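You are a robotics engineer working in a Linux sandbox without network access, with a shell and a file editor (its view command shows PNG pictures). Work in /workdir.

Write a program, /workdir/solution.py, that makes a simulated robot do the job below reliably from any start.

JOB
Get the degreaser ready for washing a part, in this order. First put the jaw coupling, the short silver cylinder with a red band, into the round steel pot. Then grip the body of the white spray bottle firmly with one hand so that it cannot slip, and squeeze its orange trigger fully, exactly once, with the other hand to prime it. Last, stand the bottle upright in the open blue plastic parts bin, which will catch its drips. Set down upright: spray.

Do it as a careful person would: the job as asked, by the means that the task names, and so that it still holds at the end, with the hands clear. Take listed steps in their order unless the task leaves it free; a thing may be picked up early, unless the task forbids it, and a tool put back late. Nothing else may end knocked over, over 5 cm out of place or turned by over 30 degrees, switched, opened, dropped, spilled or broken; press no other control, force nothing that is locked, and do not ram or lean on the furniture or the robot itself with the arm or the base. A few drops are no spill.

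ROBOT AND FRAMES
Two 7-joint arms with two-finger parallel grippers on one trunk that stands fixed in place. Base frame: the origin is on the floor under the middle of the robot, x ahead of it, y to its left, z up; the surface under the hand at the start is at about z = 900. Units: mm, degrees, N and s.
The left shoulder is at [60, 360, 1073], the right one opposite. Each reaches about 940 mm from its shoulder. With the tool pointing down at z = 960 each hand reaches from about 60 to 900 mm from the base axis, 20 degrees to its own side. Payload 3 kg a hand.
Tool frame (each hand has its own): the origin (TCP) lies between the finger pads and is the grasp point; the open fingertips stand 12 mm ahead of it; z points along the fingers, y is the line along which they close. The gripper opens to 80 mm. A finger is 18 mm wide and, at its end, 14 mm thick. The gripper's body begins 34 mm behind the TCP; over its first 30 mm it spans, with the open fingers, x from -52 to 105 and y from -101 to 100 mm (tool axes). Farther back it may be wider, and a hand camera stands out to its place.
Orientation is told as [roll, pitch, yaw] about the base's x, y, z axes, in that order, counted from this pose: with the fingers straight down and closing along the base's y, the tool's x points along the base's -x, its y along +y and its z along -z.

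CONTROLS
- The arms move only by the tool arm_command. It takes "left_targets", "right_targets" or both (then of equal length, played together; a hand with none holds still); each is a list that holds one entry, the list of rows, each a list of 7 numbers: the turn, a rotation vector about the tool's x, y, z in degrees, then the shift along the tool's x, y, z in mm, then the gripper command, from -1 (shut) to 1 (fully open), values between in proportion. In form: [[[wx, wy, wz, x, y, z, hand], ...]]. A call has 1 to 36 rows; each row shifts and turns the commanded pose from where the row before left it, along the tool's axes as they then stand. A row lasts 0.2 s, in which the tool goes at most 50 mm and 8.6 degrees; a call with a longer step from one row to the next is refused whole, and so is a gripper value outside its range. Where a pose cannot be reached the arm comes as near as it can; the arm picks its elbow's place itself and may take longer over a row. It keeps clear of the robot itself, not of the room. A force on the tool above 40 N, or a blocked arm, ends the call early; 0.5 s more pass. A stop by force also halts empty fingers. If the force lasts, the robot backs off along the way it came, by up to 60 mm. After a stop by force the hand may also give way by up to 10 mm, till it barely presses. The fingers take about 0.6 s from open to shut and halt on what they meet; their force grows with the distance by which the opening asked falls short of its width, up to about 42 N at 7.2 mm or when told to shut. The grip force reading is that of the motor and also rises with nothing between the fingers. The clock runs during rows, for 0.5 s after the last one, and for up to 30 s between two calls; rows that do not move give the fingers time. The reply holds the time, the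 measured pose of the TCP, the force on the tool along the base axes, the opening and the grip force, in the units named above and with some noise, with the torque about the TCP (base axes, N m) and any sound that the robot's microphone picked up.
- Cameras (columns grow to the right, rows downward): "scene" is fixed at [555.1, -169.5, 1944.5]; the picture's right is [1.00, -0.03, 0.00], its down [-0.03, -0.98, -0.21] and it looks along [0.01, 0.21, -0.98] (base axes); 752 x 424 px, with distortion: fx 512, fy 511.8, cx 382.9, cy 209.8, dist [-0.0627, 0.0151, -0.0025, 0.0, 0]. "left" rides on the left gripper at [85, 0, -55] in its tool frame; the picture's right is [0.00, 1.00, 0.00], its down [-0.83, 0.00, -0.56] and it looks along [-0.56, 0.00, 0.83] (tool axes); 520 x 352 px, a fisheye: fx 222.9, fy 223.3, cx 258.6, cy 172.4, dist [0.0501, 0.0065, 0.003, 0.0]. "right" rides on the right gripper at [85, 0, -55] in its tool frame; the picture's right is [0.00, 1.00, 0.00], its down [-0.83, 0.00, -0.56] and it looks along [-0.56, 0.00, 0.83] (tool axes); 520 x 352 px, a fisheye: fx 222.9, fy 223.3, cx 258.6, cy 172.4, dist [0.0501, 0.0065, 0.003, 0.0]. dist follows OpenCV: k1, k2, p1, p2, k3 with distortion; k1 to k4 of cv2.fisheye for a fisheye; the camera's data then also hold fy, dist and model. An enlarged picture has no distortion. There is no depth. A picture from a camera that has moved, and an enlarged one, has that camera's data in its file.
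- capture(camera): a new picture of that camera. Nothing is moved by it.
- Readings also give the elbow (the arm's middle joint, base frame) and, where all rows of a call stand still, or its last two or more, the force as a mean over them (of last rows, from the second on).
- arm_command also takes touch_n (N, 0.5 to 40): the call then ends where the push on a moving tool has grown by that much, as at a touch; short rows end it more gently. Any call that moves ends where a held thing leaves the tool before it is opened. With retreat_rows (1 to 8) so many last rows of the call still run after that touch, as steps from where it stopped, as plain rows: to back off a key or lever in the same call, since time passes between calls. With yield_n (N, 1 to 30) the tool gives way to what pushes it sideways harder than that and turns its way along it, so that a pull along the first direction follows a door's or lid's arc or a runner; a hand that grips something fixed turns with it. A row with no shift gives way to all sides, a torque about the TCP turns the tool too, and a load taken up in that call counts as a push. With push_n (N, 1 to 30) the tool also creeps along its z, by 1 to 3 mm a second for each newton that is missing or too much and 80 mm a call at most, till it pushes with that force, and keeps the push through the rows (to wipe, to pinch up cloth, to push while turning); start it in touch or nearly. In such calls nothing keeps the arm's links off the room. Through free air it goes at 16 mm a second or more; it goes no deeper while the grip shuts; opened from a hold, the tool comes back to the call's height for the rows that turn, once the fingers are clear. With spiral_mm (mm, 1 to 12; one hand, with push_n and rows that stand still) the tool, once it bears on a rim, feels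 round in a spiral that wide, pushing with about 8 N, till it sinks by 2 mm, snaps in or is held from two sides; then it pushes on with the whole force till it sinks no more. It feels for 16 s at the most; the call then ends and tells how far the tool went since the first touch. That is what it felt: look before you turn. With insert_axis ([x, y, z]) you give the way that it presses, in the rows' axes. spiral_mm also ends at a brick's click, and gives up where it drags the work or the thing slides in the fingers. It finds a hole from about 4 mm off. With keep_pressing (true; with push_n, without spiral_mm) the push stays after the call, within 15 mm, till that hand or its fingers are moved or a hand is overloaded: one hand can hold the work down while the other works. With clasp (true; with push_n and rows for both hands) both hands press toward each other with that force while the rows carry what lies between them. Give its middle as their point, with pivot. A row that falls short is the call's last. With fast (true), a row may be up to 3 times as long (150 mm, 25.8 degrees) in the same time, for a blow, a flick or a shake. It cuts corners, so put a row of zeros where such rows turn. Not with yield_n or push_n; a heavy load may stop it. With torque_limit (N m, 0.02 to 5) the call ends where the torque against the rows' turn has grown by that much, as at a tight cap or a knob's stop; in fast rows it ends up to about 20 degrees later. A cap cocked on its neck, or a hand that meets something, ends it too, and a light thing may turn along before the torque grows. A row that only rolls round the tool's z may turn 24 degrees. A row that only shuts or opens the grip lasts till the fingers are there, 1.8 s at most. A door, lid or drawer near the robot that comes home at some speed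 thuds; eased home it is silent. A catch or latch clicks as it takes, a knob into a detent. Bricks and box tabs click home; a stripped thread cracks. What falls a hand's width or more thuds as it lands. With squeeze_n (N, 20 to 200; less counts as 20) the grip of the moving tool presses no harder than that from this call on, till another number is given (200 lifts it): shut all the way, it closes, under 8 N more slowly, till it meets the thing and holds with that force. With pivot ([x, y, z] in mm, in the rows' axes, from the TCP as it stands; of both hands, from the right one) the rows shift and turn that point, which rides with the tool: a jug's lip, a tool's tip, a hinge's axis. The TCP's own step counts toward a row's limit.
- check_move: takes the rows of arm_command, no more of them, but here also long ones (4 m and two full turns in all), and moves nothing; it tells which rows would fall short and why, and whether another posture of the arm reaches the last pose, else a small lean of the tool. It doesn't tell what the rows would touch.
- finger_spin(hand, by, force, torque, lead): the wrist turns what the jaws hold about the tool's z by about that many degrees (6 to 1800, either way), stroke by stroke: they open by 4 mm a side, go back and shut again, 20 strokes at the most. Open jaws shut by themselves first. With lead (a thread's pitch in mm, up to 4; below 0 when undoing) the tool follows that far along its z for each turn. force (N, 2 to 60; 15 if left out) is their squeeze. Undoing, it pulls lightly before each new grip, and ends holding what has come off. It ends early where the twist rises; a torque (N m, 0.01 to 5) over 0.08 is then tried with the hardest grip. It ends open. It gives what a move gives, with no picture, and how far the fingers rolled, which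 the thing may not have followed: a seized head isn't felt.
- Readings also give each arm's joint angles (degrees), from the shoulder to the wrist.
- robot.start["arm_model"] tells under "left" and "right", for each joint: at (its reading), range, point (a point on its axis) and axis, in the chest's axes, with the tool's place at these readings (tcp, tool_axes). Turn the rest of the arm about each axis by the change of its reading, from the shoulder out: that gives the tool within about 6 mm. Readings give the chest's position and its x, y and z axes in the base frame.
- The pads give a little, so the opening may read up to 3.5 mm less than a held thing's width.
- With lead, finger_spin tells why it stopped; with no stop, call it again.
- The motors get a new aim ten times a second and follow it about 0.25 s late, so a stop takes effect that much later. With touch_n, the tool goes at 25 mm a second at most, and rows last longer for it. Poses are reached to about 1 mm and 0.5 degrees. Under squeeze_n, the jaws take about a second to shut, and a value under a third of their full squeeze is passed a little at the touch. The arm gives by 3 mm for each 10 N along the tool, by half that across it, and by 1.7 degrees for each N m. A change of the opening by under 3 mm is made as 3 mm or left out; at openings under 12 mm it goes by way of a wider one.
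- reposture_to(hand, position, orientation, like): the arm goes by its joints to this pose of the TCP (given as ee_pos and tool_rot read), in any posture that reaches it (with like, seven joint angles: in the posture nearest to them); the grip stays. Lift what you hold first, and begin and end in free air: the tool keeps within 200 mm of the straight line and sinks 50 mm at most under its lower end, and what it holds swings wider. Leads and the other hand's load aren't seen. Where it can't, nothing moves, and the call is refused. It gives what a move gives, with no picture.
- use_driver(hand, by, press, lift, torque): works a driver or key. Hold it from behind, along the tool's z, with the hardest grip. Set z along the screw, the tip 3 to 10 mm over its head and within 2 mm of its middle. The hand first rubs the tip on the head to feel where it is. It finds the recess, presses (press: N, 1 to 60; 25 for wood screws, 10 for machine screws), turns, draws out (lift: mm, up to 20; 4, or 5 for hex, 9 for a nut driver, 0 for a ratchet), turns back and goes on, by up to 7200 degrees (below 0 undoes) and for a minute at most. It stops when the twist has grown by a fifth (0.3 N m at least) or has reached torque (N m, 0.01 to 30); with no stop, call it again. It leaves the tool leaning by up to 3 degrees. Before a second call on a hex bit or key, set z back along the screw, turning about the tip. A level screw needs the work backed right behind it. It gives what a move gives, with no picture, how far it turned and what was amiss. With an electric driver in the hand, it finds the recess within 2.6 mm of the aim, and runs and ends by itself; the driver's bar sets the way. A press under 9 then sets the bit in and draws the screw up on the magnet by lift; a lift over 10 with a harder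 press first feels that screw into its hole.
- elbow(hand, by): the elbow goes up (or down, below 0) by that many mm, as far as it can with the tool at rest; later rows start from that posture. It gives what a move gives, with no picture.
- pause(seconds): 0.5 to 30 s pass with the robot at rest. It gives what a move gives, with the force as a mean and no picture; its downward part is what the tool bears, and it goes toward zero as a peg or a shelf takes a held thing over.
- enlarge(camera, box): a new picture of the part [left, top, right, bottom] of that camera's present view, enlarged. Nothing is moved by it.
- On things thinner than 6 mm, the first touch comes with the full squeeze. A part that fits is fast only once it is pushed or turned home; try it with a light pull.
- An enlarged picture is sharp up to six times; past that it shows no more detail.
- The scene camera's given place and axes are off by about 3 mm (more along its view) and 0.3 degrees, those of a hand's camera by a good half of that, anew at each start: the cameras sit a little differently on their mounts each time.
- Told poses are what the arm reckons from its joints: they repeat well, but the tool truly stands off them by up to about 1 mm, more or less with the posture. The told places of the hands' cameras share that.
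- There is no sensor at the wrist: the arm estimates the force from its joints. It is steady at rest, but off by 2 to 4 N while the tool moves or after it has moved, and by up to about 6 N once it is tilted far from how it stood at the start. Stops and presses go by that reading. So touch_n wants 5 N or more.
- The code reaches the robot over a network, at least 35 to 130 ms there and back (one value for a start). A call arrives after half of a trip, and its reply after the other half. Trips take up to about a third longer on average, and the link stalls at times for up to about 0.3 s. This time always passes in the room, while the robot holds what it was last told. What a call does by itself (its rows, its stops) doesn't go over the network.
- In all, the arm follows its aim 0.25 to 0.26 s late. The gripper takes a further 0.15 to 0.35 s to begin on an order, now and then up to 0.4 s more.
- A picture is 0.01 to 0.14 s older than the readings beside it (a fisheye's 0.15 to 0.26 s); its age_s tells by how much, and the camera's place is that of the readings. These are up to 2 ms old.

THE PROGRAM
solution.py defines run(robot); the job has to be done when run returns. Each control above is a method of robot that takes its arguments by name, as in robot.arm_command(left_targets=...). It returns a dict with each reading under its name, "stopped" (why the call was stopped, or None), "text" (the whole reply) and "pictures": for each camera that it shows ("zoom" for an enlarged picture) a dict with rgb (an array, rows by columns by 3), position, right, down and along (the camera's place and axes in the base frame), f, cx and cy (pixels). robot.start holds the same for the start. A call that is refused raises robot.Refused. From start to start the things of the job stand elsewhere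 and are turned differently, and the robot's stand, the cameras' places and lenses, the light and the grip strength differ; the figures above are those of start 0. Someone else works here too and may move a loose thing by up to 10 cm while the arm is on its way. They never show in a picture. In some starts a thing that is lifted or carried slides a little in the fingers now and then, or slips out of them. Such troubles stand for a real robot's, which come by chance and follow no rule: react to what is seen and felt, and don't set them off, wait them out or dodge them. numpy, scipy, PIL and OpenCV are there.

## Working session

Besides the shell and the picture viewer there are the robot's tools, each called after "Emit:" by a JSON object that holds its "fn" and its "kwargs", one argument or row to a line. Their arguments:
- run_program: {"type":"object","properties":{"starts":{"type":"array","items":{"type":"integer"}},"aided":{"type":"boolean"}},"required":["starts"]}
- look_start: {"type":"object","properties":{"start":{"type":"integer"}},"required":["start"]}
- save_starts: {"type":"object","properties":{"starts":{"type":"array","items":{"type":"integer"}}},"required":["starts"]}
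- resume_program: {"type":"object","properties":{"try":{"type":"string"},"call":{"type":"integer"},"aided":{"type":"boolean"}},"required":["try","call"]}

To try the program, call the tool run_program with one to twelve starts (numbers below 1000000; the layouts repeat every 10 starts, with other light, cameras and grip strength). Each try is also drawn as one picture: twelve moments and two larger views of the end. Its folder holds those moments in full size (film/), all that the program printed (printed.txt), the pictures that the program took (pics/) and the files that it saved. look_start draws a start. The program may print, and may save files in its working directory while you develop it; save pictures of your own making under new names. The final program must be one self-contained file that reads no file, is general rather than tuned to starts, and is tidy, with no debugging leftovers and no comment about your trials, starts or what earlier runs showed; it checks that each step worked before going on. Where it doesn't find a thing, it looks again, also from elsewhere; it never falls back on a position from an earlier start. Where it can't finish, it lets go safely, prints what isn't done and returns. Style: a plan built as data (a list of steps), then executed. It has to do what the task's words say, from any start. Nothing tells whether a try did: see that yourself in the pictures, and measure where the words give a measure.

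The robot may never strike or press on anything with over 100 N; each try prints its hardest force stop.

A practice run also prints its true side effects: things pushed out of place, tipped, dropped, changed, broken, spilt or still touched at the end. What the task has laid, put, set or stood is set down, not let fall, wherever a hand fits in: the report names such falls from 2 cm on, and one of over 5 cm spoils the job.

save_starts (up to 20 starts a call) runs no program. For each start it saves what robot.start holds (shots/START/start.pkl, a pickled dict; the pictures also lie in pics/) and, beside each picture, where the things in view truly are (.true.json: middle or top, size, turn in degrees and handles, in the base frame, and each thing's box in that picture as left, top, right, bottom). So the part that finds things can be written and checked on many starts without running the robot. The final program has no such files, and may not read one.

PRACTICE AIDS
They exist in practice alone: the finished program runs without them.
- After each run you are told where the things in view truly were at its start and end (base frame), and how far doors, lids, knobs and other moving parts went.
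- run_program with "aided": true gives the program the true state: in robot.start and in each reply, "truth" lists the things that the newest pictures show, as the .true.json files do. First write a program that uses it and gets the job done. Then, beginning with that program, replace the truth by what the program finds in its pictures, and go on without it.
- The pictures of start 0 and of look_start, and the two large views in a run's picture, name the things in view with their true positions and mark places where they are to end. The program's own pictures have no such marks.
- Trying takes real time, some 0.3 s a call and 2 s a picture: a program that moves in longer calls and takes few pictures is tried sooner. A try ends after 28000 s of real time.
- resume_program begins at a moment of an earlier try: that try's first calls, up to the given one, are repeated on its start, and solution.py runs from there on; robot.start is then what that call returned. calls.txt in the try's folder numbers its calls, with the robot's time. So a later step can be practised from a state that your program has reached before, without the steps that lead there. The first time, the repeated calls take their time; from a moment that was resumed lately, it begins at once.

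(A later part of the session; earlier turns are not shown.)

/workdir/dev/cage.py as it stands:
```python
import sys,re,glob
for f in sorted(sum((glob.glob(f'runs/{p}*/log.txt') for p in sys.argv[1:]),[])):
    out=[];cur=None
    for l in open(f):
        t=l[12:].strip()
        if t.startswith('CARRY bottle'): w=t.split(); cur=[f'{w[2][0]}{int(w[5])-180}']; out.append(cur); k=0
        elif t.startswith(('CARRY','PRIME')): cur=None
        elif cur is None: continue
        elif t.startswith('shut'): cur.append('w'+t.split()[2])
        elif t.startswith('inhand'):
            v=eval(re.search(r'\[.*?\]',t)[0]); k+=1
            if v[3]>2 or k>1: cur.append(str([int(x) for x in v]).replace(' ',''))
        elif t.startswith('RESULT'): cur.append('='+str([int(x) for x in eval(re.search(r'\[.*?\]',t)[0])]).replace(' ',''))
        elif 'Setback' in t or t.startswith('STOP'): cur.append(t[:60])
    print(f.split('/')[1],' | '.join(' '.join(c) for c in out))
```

Emit:
{"fn": "run_program", "kwargs": {
  "starts": [70,71,72,73,74,75,76,77,78,79,61,69],
  "aided": true
}}

```text
start 70: the program ran to its end; ended at 351 s after 210 calls; force stops 0; side effects: none; picture: runs/028_start70/film.png
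truly, at the start (base frame, mm): jaw coupling middle [775.0, -229.0, 928.0], turned 113.0 degrees; oil pot middle [574.0, 49.0, 940.0], turned -29.0 degrees; degreaser spray middle [752.0, 116.0, 1035.0], turned 1.0 degrees; degreaser spray trigger middle [715.0, 115.0, 1125.0], turned to -0.0 degrees (shut 0.0, open 20.0); blue parts bin top [635.0, 256.0, 904.0], turned -98.0 degrees; blue parts bin middle [635.0, 256.0, 945.0], turned -98.0 degrees; housing blank middle [400.0, 220.0, 915.0], turned -93.0 degrees; housing blank middle [400.0, 100.0, 915.0], turned -86.0 degrees; belt pulley middle [591.0, -320.0, 915.0], turned -93.0 degrees; sponge middle [420.0, -220.0, 916.0]; housing blank middle [400.0, -20.0, 915.0], turned -79.0 degrees
truly, at the end (base frame, mm): jaw coupling middle [571.0, 44.0, 934.0], turned 135.0 degrees; oil pot middle [573.0, 47.0, 940.0], turned -29.0 degrees; degreaser spray middle [630.0, 265.0, 1039.0], turned -31.0 degrees; degreaser spray trigger middle [599.0, 284.0, 1129.0], turned to -0.0 degrees (shut 0.0, open 20.0); bow shackle middle [400.0, -506.0, 910.0], turned -93.0 degrees; housing blank middle [400.0, 220.0, 915.0], turned -93.0 degrees; bow shackle middle [520.0, -506.0, 910.0], turned -86.0 degrees; sponge middle [420.0, -220.0, 916.0]
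truly, parts that move: degreaser spray trigger turns from 0 (shut) to 20 (open) degrees: -0 at the start, -0 to 20 on the way, -0 at the end; main bench gauge drawer slides from 0 (shut) to 400 (open) mm: 0 at the start, 0 to 0 on the way, 0 at the end; main bench screw drawer slides from 0 (shut) to 400 (open) mm: 0 at the start, 0 to 0 on the way, 0 at the end
Setback: the coupling is no longer where it was
Done: put the jaw coupling into the pot
Done: hold the bottle and squeeze its trigger once
Done: stand the bottle in the bin

start 71: the program ran to its end; ended at 372 s after 208 calls; force stops 0; side effects: none; picture: runs/028_start71/film.png
truly, at the start (base frame, mm): jaw coupling middle [690.0, -462.0, 928.0], turned 85.0 degrees; oil pot middle [616.0, -112.0, 940.0], turned -19.0 degrees; degreaser spray middle [796.0, -220.0, 1035.0], turned 179.0 degrees; degreaser spray trigger middle [833.0, -221.0, 1125.0], turned to -0.0 degrees (shut 0.0, open 20.0); blue parts bin top [626.0, 244.0, 904.0], turned 126.0 degrees; sponge middle [370.0, -270.0, 916.0]; belt pulley middle [600.0, -456.0, 915.0], turned -93.0 degrees; bow shackle middle [470.0, -556.0, 910.0], turned -86.0 degrees; housing blank middle [350.0, 50.0, 915.0], turned -86.0 degrees; housing blank middle [350.0, 170.0, 915.0], turned -93.0 degrees; bow shackle middle [350.0, -556.0, 910.0], turned -93.0 degrees; housing blank middle [350.0, -70.0, 915.0], turned -79.0 degrees; blue parts bin middle [626.0, 244.0, 945.0], turned 126.0 degrees; hand file middle [750.0, -550.0, 911.0], turned -93.0 degrees
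truly, at the end (base frame, mm): jaw coupling middle [613.0, -116.0, 934.0], turned 105.0 degrees; oil pot middle [617.0, -113.0, 940.0], turned -19.0 degrees; degreaser spray middle [629.0, 247.0, 1039.0], turned -135.0 degrees; degreaser spray trigger middle [655.0, 272.0, 1129.0], turned to -0.0 degrees (shut 0.0, open 20.0); bow shackle middle [350.0, -556.0, 910.0], turned -93.0 degrees; sponge middle [370.0, -270.0, 916.0]; bow shackle middle [470.0, -556.0, 910.0], turned -86.0 degrees
truly, parts that move: degreaser spray trigger turns from 0 (shut) to 20 (open) degrees: -0 at the start, -0 to 20 on the way, -0 at the end
Setback: the coupling is no longer where it was
Done: put the jaw coupling into the pot
Done: hold the bottle and squeeze its trigger once
Done: stand the bottle in the bin

start 72: the program ran to its end; ended at 255 s after 152 calls; force stops 0; side effects: none; picture: runs/028_start72/film.png
truly, at the start (base frame, mm): jaw coupling middle [705.0, -166.0, 928.0], turned -61.0 degrees; oil pot middle [559.0, 322.0, 940.0], turned 90.0 degrees; degreaser spray middle [818.0, -140.0, 1035.0], turned -99.0 degrees; degreaser spray trigger middle [824.0, -103.0, 1125.0], turned to -0.0 degrees (shut 0.0, open 20.0); blue parts bin top [702.0, 117.0, 904.0], turned -20.0 degrees; belt pulley middle [600.0, -321.0, 915.0], turned -93.0 degrees; bow shackle middle [470.0, -456.0, 910.0], turned -86.0 degrees; hand file middle [750.0, -450.0, 911.0], turned -93.0 degrees; sponge middle [370.0, -170.0, 916.0]; blue parts bin middle [702.0, 117.0, 945.0], turned -20.0 degrees; bow shackle middle [350.0, -456.0, 910.0], turned -93.0 degrees; housing blank middle [350.0, 150.0, 915.0], turned -86.0 degrees; housing blank middle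 [350.0, 270.0, 915.0], turned -93.0 degrees
truly, at the end (base frame, mm): jaw coupling middle [556.0, 323.0, 934.0], turned -1.0 degrees; oil pot middle [559.0, 322.0, 940.0], turned 90.0 degrees; degreaser spray middle [707.0, 125.0, 1039.0], turned -75.0 degrees; degreaser spray trigger middle [698.0, 160.0, 1129.0], turned to -0.0 degrees (shut 0.0, open 20.0); blue parts bin top [702.0, 117.0, 904.0], turned -20.0 degrees; bow shackle middle [350.0, -456.0, 910.0], turned -93.0 degrees; housing blank middle [350.0, 270.0, 915.0], turned -93.0 degrees; bow shackle middle [470.0, -456.0, 910.0], turned -86.0 degrees
truly, parts that move: degreaser spray trigger turns from 0 (shut) to 20 (open) degrees: -0 at the start, -0 to 20 on the way, -0 at the end
Done: put the jaw coupling into the pot
Done: hold the bottle and squeeze its trigger once
Done: stand the bottle in the bin

start 73: the program ran to its end; ended at 398 s after 220 calls; force stops 0; side effects: none; picture: runs/028_start73/film.png
truly, at the start (base frame, mm): jaw coupling middle [756.0, -225.0, 928.0], turned -11.0 degrees; oil pot middle [569.0, 132.0, 940.0], turned -155.0 degrees; degreaser spray middle [799.0, 96.0, 1035.0], turned -8.0 degrees; degreaser spray trigger middle [762.0, 101.0, 1125.0], turned to -0.0 degrees (shut 0.0, open 20.0); blue parts bin top [908.0, 296.0, 904.0], turned 2.0 degrees; belt pulley middle [650.0, -234.0, 915.0], turned -93.0 degrees; housing blank middle [400.0, 220.0, 915.0], turned -93.0 degrees; sponge middle [420.0, -220.0, 916.0]; housing blank middle [400.0, 100.0, 915.0], turned -86.0 degrees; bow shackle middle [520.0, -506.0, 910.0], turned -86.0 degrees; hand file middle [800.0, -500.0, 911.0], turned -93.0 degrees; housing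 blank middle [400.0, -20.0, 915.0], turned -79.0 degrees; bow shackle middle [400.0, -506.0, 910.0], turned -93.0 degrees
truly, at the end (base frame, mm): jaw coupling middle [568.0, 133.0, 934.0], turned 60.0 degrees; oil pot middle [569.0, 132.0, 940.0], turned -155.0 degrees; degreaser spray middle [913.0, 288.0, 1039.0], turned 108.0 degrees; degreaser spray trigger middle [924.0, 253.0, 1129.0], turned to -0.0 degrees (shut 0.0, open 20.0); bow shackle middle [400.0, -506.0, 910.0], turned -93.0 degrees; housing blank middle [400.0, 220.0, 915.0], turned -93.0 degrees; bow shackle middle [520.0, -506.0, 910.0], turned -86.0 degrees; sponge middle [420.0, -220.0, 916.0]
truly, parts that move: degreaser spray trigger turns from 0 (shut) to 20 (open) degrees: -0 at the start, -0 to 20 on the way, -0 at the end; main bench screw drawer slides from 0 (shut) to 400 (open) mm: 0 at the start, 0 to 0 on the way, 0 at the end
Done: put the jaw coupling into the pot
Done: hold the bottle and squeeze its trigger once
Done: stand the bottle in the bin

start 74: the program ran to its end; ended at 338 s after 185 calls; force stops 0; side effects: none; picture: runs/028_start74/film.png
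truly, at the start (base frame, mm): jaw coupling middle [713.0, -268.0, 928.0], turned -34.0 degrees; oil pot middle [631.0, -39.0, 940.0], turned -26.0 degrees; degreaser spray middle [792.0, -142.0, 1035.0], turned -75.0 degrees; degreaser spray trigger middle [783.0, -106.0, 1125.0], turned to -0.0 degrees (shut 0.0, open 20.0); blue parts bin top [849.0, 167.0, 904.0], turned 77.0 degrees; housing blank middle [350.0, 100.0, 915.0], turned -86.0 degrees; housing blank middle [350.0, 220.0, 915.0], turned -93.0 degrees; belt pulley middle [600.0, -399.0, 915.0], turned -93.0 degrees; housing blank middle [350.0, -20.0, 915.0], turned -79.0 degrees; hand file middle [750.0, -500.0, 911.0], turned -93.0 degrees; sponge middle [370.0, -220.0, 916.0]; bow shackle middle [470.0, -506.0, 910.0], turned -86.0 degrees; blue parts bin middle [849.0, 167.0, 945.0], turned 77.0 degrees
truly, at the end (base frame, mm): jaw coupling middle [637.0, -39.0, 934.0], turned -60.0 degrees; oil pot middle [631.0, -40.0, 940.0], turned -25.0 degrees; degreaser spray middle [852.0, 163.0, 1039.0], turned 15.0 degrees; degreaser spray trigger middle [817.0, 153.0, 1129.0], turned to -0.0 degrees (shut 0.0, open 20.0); bow shackle middle [350.0, -506.0, 910.0], turned -93.0 degrees; bow shackle middle [470.0, -506.0, 910.0], turned -86.0 degrees; sponge middle [370.0, -220.0, 916.0]; housing blank middle [350.0, 220.0, 915.0], turned -93.0 degrees
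truly, parts that move: degreaser spray trigger turns from 0 (shut) to 20 (open) degrees: -0 at the start, -0 to 20 on the way, -0 at the end
Done: put the jaw coupling into the pot
Done: hold the bottle and squeeze its trigger once
Done: stand the bottle in the bin

start 75: the program ran to its end; ended at 336 s after 197 calls; force stops 0; side effects: none; picture: runs/028_start75/film.png
truly, at the start (base frame, mm): jaw coupling middle [633.0, -123.0, 928.0], turned -78.0 degrees; oil pot middle [642.0, 31.0, 940.0], turned 53.0 degrees; degreaser spray middle [758.0, -119.0, 1035.0], turned -178.0 degrees; degreaser spray trigger middle [795.0, -118.0, 1125.0], turned to -0.0 degrees (shut 0.0, open 20.0); blue parts bin top [812.0, 240.0, 904.0], turned -160.0 degrees; sponge middle [420.0, -220.0, 916.0]; belt pulley middle [650.0, -406.0, 915.0], turned -93.0 degrees; housing blank middle [400.0, 220.0, 915.0], turned -93.0 degrees; housing blank middle [400.0, -20.0, 915.0], turned -79.0 degrees; housing blank middle [400.0, 100.0, 915.0], turned -86.0 degrees; bow shackle middle [520.0, -506.0, 910.0], turned -86.0 degrees; bow shackle middle [400.0, -506.0, 910.0], turned -93.0 degrees
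truly, at the end (base frame, mm): jaw coupling middle [640.0, 25.0, 934.0], turned -120.0 degrees; oil pot middle [642.0, 31.0, 940.0], turned 53.0 degrees; degreaser spray middle [823.0, 235.0, 1039.0], turned 140.0 degrees; degreaser spray trigger middle [851.0, 212.0, 1129.0], turned to -0.0 degrees (shut 0.0, open 20.0); bow shackle middle [400.0, -506.0, 910.0], turned -93.0 degrees; housing blank middle [400.0, 220.0, 915.0], turned -93.0 degrees; bow shackle middle [520.0, -506.0, 910.0], turned -86.0 degrees; sponge middle [420.0, -220.0, 916.0]
truly, parts that move: degreaser spray trigger turns from 0 (shut) to 20 (open) degrees: -0 at the start, -0 to 20 on the way, -0 at the end; main bench screw drawer slides from 0 (shut) to 400 (open) mm: 0 at the start, 0 to 0 on the way, 0 at the end
Done: put the jaw coupling into the pot
Done: hold the bottle and squeeze its trigger once
Done: stand the bottle in the bin

start 76: the program ran to its end; ended at 317 s after 184 calls; force stops 0; side effects: none; picture: runs/028_start76/film.png
truly, at the start (base frame, mm): jaw coupling middle [773.0, -247.0, 928.0], turned -154.0 degrees; oil pot middle [523.0, -22.0, 940.0], turned 19.0 degrees; degreaser spray middle [722.0, 122.0, 1035.0], turned -177.0 degrees; degreaser spray trigger middle [758.0, 124.0, 1125.0], turned to -0.0 degrees (shut 0.0, open 20.0); blue parts bin top [502.0, 312.0, 904.0], turned -168.0 degrees; blue parts bin middle [502.0, 312.0, 945.0], turned -168.0 degrees; belt pulley middle [600.0, -261.0, 915.0], turned -93.0 degrees; sponge middle [370.0, -220.0, 916.0]; housing blank middle [350.0, 220.0, 915.0], turned -93.0 degrees
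truly, at the end (base frame, mm): jaw coupling middle [524.0, -25.0, 934.0], turned -135.0 degrees; oil pot middle [524.0, -23.0, 940.0], turned 19.0 degrees; degreaser spray middle [504.0, 316.0, 1039.0], turned -110.0 degrees; degreaser spray trigger middle [516.0, 351.0, 1129.0], turned to -0.0 degrees (shut 0.0, open 20.0); blue parts bin top [502.0, 312.0, 904.0], turned -168.0 degrees; bow shackle middle [350.0, -506.0, 910.0], turned -93.0 degrees; bow shackle middle [470.0, -506.0, 910.0], turned -86.0 degrees; housing blank middle [350.0, 220.0, 915.0], turned -93.0 degrees; sponge middle [370.0, -220.0, 916.0]; blue parts bin middle [502.0, 312.0, 945.0], turned -168.0 degrees
truly, parts that move: degreaser spray trigger turns from 0 (shut) to 20 (open) degrees: -0 at the start, -0 to 20 on the way, -0 at the end
Done: put the jaw coupling into the pot
Done: hold the bottle and squeeze its trigger once
Done: stand the bottle in the bin

start 77: the program ran to its end; ended at 320 s after 191 calls; force stops 0; side effects: none; picture: runs/028_start77/film.png
truly, at the start (base frame, mm): jaw coupling middle [749.0, -318.0, 928.0], turned -164.0 degrees; oil pot middle [695.0, -194.0, 940.0], turned -6.0 degrees; degreaser spray middle [574.0, -213.0, 1035.0], turned 121.0 degrees; degreaser spray trigger middle [593.0, -245.0, 1125.0], turned to -0.0 degrees (shut 0.0, open 20.0); blue parts bin top [718.0, 249.0, 904.0], turned 144.0 degrees; housing blank middle [400.0, 100.0, 915.0], turned -86.0 degrees; housing blank middle [400.0, 220.0, 915.0], turned -93.0 degrees; sponge middle [420.0, -220.0, 916.0]; bow shackle middle [520.0, -506.0, 910.0], turned -86.0 degrees; housing blank middle [400.0, -20.0, 915.0], turned -79.0 degrees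; belt pulley middle [650.0, -472.0, 915.0], turned -93.0 degrees; bow shackle middle [400.0, -506.0, 910.0], turned -93.0 degrees; blue parts bin middle [718.0, 249.0, 945.0], turned 144.0 degrees; hand file middle [800.0, -500.0, 911.0], turned -93.0 degrees
truly, at the end (base frame, mm): jaw coupling middle [690.0, -195.0, 934.0], turned 164.0 degrees; oil pot middle [695.0, -195.0, 940.0], turned -6.0 degrees; degreaser spray middle [719.0, 244.0, 1039.0], turned 70.0 degrees; degreaser spray trigger middle [706.0, 209.0, 1129.0], turned to -0.0 degrees (shut 0.0, open 20.0); bow shackle middle [400.0, -506.0, 910.0], turned -93.0 degrees; housing blank middle [400.0, 220.0, 915.0], turned -93.0 degrees; bow shackle middle [520.0, -506.0, 910.0], turned -86.0 degrees; sponge middle [420.0, -220.0, 916.0]
truly, parts that move: degreaser spray trigger turns from 0 (shut) to 20 (open) degrees: -0 at the start, -0 to 20 on the way, -0 at the end; main bench screw drawer slides from 0 (shut) to 400 (open) mm: 0 at the start, 0 to 0 on the way, 0 at the end; main bench gauge drawer slides from 0 (shut) to 400 (open) mm: 0 at the start, 0 to 0 on the way, 0 at the end
Done: put the jaw coupling into the pot
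Done: hold the bottle and squeeze its trigger once
Done: stand the bottle in the bin

start 78: the program ran to its end; ended at 395 s after 227 calls; force stops 0; side effects: none; picture: runs/028_start78/film.png
truly, at the start (base frame, mm): jaw coupling middle [649.0, 133.0, 928.0], turned -96.0 degrees; oil pot middle [611.0, 271.0, 940.0], turned -123.0 degrees; degreaser spray middle [756.0, 94.0, 1035.0], turned -146.0 degrees; degreaser spray trigger middle [787.0, 115.0, 1125.0], turned to -0.0 degrees (shut 0.0, open 20.0); blue parts bin top [874.0, 326.0, 904.0], turned -112.0 degrees; belt pulley middle [700.0, -166.0, 915.0], turned -93.0 degrees; sponge middle [470.0, -170.0, 916.0]; housing blank middle [450.0, 270.0, 915.0], turned -93.0 degrees; housing blank middle [450.0, 30.0, 915.0], turned -79.0 degrees; housing blank middle [450.0, 150.0, 915.0], turned -86.0 degrees; bow shackle middle [570.0, -456.0, 910.0], turned -86.0 degrees
truly, at the end (base frame, mm): jaw coupling middle [607.0, 274.0, 934.0], turned -105.0 degrees; oil pot middle [610.0, 271.0, 940.0], turned -123.0 degrees; degreaser spray middle [884.0, 324.0, 1039.0], turned 163.0 degrees; degreaser spray trigger middle [919.0, 313.0, 1129.0], turned to -0.0 degrees (shut 0.0, open 20.0); blue parts bin top [874.0, 326.0, 904.0], turned -112.0 degrees; bow shackle middle [450.0, -456.0, 910.0], turned -93.0 degrees; housing blank middle [450.0, 270.0, 915.0], turned -93.0 degrees
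truly, parts that move: degreaser spray trigger turns from 0 (shut) to 20 (open) degrees: -0 at the start, -0 to 20 on the way, -0 at the end; main bench screw drawer slides from 0 (shut) to 400 (open) mm: 0 at the start, 0 to 0 on the way, 0 at the end
Setback: the left hand was stopped in row 6 (left hand): the held thing left the tool; the commanded pose is now the measured one
Done: put the jaw coupling into the pot
Done: hold the bottle and squeeze its trigger once
Done: stand the bottle in the bin

start 79: the program ran to its end; ended at 359 s after 209 calls; force stops 0; side effects: none; picture: runs/028_start79/film.png
truly, at the start (base frame, mm): jaw coupling middle [770.0, -253.0, 928.0], turned -48.0 degrees; oil pot middle [469.0, 163.0, 940.0], turned 77.0 degrees; degreaser spray middle [706.0, -118.0, 1035.0], turned -170.0 degrees; degreaser spray trigger middle [743.0, -111.0, 1125.0], turned to -0.0 degrees (shut 0.0, open 20.0); blue parts bin top [675.0, 209.0, 904.0], turned -15.0 degrees; blue parts bin middle [675.0, 209.0, 945.0], turned -15.0 degrees; belt pulley middle [600.0, -253.0, 915.0], turned -93.0 degrees; sponge middle [370.0, -270.0, 916.0]; housing blank middle [350.0, 170.0, 915.0], turned -93.0 degrees; housing blank middle [350.0, 50.0, 915.0], turned -86.0 degrees
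truly, at the end (base frame, mm): jaw coupling middle [469.0, 157.0, 934.0], turned 32.0 degrees; oil pot middle [470.0, 161.0, 940.0], turned 80.0 degrees; degreaser spray middle [677.0, 212.0, 1039.0], turned -140.0 degrees; degreaser spray trigger middle [705.0, 235.0, 1129.0], turned to -0.0 degrees (shut 0.0, open 20.0); blue parts bin top [675.0, 209.0, 904.0], turned -15.0 degrees; bow shackle middle [350.0, -556.0, 910.0], turned -93.0 degrees; sponge middle [370.0, -270.0, 916.0]; bow shackle middle [470.0, -556.0, 910.0], turned -86.0 degrees
truly, parts that move: degreaser spray trigger turns from 0 (shut) to 20 (open) degrees: -0 at the start, -0 to 20 on the way, -0 at the end
Setback: the coupling is no longer where it was
Done: put the jaw coupling into the pot
Done: hold the bottle and squeeze its trigger once
Done: stand the bottle in the bin

start 61: the program ran to its end; ended at 329 s after 186 calls; force stops 0; side effects: none; picture: runs/028_start61/film.png
truly, at the start (base frame, mm): jaw coupling middle [690.0, -462.0, 928.0], turned 85.0 degrees; oil pot middle [616.0, -112.0, 940.0], turned -19.0 degrees; degreaser spray middle [796.0, -220.0, 1035.0], turned 179.0 degrees; degreaser spray trigger middle [833.0, -221.0, 1125.0], turned to -0.0 degrees (shut 0.0, open 20.0); blue parts bin top [626.0, 244.0, 904.0], turned 126.0 degrees; housing blank middle [350.0, 50.0, 915.0], turned -86.0 degrees; blue parts bin middle [626.0, 244.0, 945.0], turned 126.0 degrees; housing blank middle [350.0, 170.0, 915.0], turned -93.0 degrees; housing blank middle [350.0, -70.0, 915.0], turned -79.0 degrees; sponge middle [370.0, -270.0, 916.0]; belt pulley middle [600.0, -456.0, 915.0], turned -93.0 degrees
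truly, at the end (base frame, mm): jaw coupling middle [615.0, -113.0, 934.0], turned 120.0 degrees; oil pot middle [616.0, -112.0, 940.0], turned -19.0 degrees; degreaser spray middle [631.0, 250.0, 1039.0], turned -146.0 degrees; degreaser spray trigger middle [661.0, 270.0, 1129.0], turned to -0.0 degrees (shut 0.0, open 20.0); bow shackle middle [350.0, -556.0, 910.0], turned -93.0 degrees; sponge middle [370.0, -270.0, 916.0]; bow shackle middle [470.0, -556.0, 910.0], turned -86.0 degrees
truly, parts that move: degreaser spray trigger turns from 0 (shut) to 20 (open) degrees: -0 at the start, -0 to 20 on the way, -0 at the end
Done: put the jaw coupling into the pot
Done: hold the bottle and squeeze its trigger once
Done: stand the bottle in the bin

start 69: the program ran to its end; ended at 329 s after 190 calls; force stops 0; side effects: none; picture: runs/028_start69/film.png
truly, at the start (base frame, mm): jaw coupling middle [770.0, -253.0, 928.0], turned -48.0 degrees; oil pot middle [469.0, 163.0, 940.0], turned 77.0 degrees; degreaser spray middle [706.0, -118.0, 1035.0], turned -170.0 degrees; degreaser spray trigger middle [743.0, -111.0, 1125.0], turned to -0.0 degrees (shut 0.0, open 20.0); blue parts bin top [675.0, 209.0, 904.0], turned -15.0 degrees; belt pulley middle [600.0, -253.0, 915.0], turned -93.0 degrees; sponge middle [370.0, -270.0, 916.0]; housing blank middle [350.0, 170.0, 915.0], turned -93.0 degrees; blue parts bin middle [675.0, 209.0, 945.0], turned -15.0 degrees; housing blank middle [350.0, -70.0, 915.0], turned -79.0 degrees; housing blank middle [350.0, 50.0, 915.0], turned -86.0 degrees; bow shackle middle [470.0, -556.0, 910.0], turned -86.0 degrees
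truly, at the end (base frame, mm): jaw coupling middle [470.0, 163.0, 934.0], turned 30.0 degrees; oil pot middle [471.0, 163.0, 940.0], turned 79.0 degrees; degreaser spray middle [684.0, 221.0, 1039.0], turned -144.0 degrees; degreaser spray trigger middle [713.0, 243.0, 1129.0], turned to -0.0 degrees (shut 0.0, open 20.0); blue parts bin top [675.0, 209.0, 904.0], turned -15.0 degrees; bow shackle middle [350.0, -556.0, 910.0], turned -93.0 degrees; sponge middle [370.0, -270.0, 916.0]; bow shackle middle [470.0, -556.0, 910.0], turned -86.0 degrees
truly, parts that move: degreaser spray trigger turns from 0 (shut) to 20 (open) degrees: -0 at the start, -0 to 20 on the way, -0 at the end
Done: put the jaw coupling into the pot
Done: hold the bottle and squeeze its trigger once
Done: stand the bottle in the bin
```

```bash
cd /workdir; for f in runs/028*/log.txt; do echo "$(echo $f | cut -d/ -f2) clicks $(grep -c 'heard: click' $f) other: $(grep -E 'heard|leant' $f | grep -v click | cut -c1-60 | tr '\n' ';') $(grep -E 'feel' $f | head -3 | awk '{printf "%s/%s ", $(NF-9),$(NF-7)}')"; done; python dev/slips.py 028; python dev/cage.py 028; for s in 74 75; do awk '{n=substr($0,2,3)+0} n>=20 && n<=48' runs/028_start$s/log.txt | grep -v "move" | cut -c1-150; done
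```

```text
028_start61 clicks 1 other:  right/0.7 right/0.2 right/1.2 
028_start69 clicks 1 other:  right/1.1 right/0.0 right/1.5 
028_start70 clicks 1 other:  right/0.5 right/0.9 left/0.6 
028_start71 clicks 1 other:  right/0.3 right/0.9 right/0.8 
028_start72 clicks 1 other:  left/0.7 left/0.6 right/0.6 
028_start73 clicks 1 other:  right/0.4 right/0.5 right/0.6 
028_start74 clicks 1 other:  right/0.9 right/0.2 right/1.2 
028_start75 clicks 1 other:  right/1.1 right/0.6 left/0.6 
028_start76 clicks 1 other:  right/0.8 right/0.6 right/1.9 
028_start77 clicks 1 other:  left/1.1 left/9.1 right/0.5 
028_start78 clicks 1 other:  left/0.3 left/1.0 left/1.0 
028_start79 clicks 1 other:  right/0.9 right/1.5 right/0.9 
028_start61 coup0/90>pot[w37.8] neck153/180>Non[w16.0] P neck207/180>bin[w15.7]
028_start69 coup0/75>pot[w38.0] neck153/180>Non[w16.6] P neck207/180>bin[w16.7]
028_start70 coup0/90>pot[w37.9] neck284/180>Non[w14.7] P neck120/180>bin[w14.4]
028_start71 coup0/90>pot[w37.7] neck153/180>Non[w16.0] P neck207/180>bin[w16.0]
028_start72 coup0/75>pot[w38.0] P neck153/180>bin[w15.8]
028_start73 coup0/90>pot[w37.9] neck92/180>Non[w15.8] neck207/180>Non[w15.7] P
028_start74 coup0/90>pot[w37.8] neck153/180>Non[w16.2] P neck268/180>bin[w15.0]
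028_start75 coup0/90>pot[w38.0] P neck153/180>Non[w16.0]
028_start76 coup0/90>pot[w38.0] neck153/180>Non[w16.2] P neck207/180>bin[w16.2]
028_start77 neck153/180>Non[w16.0] coup0/90>pot[w37.7] P neck207/180>bin[w16.3]
028_start78 coup0/90>pot[w37.8 OUT@44 t0] coup0/75>pot[w37.8] P neck153/180>Non[w16.0]
028_start79 coup0/75>pot[w37.8] neck153/180>Non[w16.0] P neck207/180>bin[w16.0]
028_start61 r-27 w16.0 | l27 w15.7
028_start69 r-27 w16.6 | l27 w16.7
028_start70 l104 w14.7 | r-60 w14.4
028_start71 r-27 w16.0 | l27 w16.0
028_start72 r-27 w15.8
028_start73 r-88 w15.8 | l27 w15.7 | l27 w15.9
028_start74 r-27 w16.2 | l88 w15.0
028_start75 r-27 w16.0 | l-27 w16.0
028_start76 r-27 w16.2 | l27 w16.2
028_start77 l-27 w16.0 | l27 w16.3
028_start78 r-27 w16.0 [14,-2,-63,1] | l-27 w15.7
028_start79 r-27 w16.0 | l27 w16.0
[ 20    34] feel right left 0.9 z 953.7 w 80.1 [-0.7, 2.2, 1.3]
[ 22    35] track right coupling True [709.0, -272.0, 900.0, 0.0] err [-3.5, -3.8, 0.0, 0.0] tilt 0 tcp z 953.9
[ 23    38]   inhand [9.0, -0.0, -26.0, 0.0] z 954.1 w 37.8
[ 23    38] shut right 37.8 21.4
[ 29    49] track right pot True [630.0, -43.0, 900.0, 0.0] err [-1.0, -3.7, 0.0, 0.0] tilt 0 tcp z 1065.7
[ 32    51] track right pot True [630.0, -43.0, 900.0, 0.0] err [-1.4, -3.6, 0.0, 0.0] tilt 0 tcp z 1054.3
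[ 34    59] feel right left 0.2 z 968.2 w 37.8 [-1.1, 3.3, -4.3]
[ 38    65] track right coupling True [637.0, -41.0, 906.0, 0.0] err [-0.4, -2.4, 0.0, 0.0] tilt 0 tcp z 1077.8
[ 40    67] track right pot True [630.0, -43.0, 900.0, 0.0] err [-0.8, -3.5, 0.0, 0.0] tilt 0 tcp z 1077.8
[ 21    33] track right coupling True [635.0, -122.0, 900.0, 0.0] err [2.0, 0.5, 0.0, 0.0] tilt 0 tcp z 953.5
[ 22    36]   inhand [-2.0, 0.0, -26.0, 0.0] z 953.5 w 52.0
[ 22    36] shut right 52.0 43.8
[ 26    43] shut right 53.6 44.1
[ 30    50] shut right 52.4 43.7
[ 34    57]   inhand [-4.0, 1.0, -26.0, 0.0] z 953.6 w 38.0
[ 34    57] shut right 38.0 44.1
[ 40    69] track right pot True [642.0, 29.0, 900.0, 0.0] err [0.0, -2.1, 0.0, 0.0] tilt 0 tcp z 1064.3
[ 43    71] track right pot True [642.0, 29.0, 900.0, 0.0] err [0.1, -2.0, 0.0, 0.0] tilt 0 tcp z 1054.2
[ 45    79] feel right left 0.6 z 968.1 w 38.0 [-0.1, -0.4, -5.0]
```

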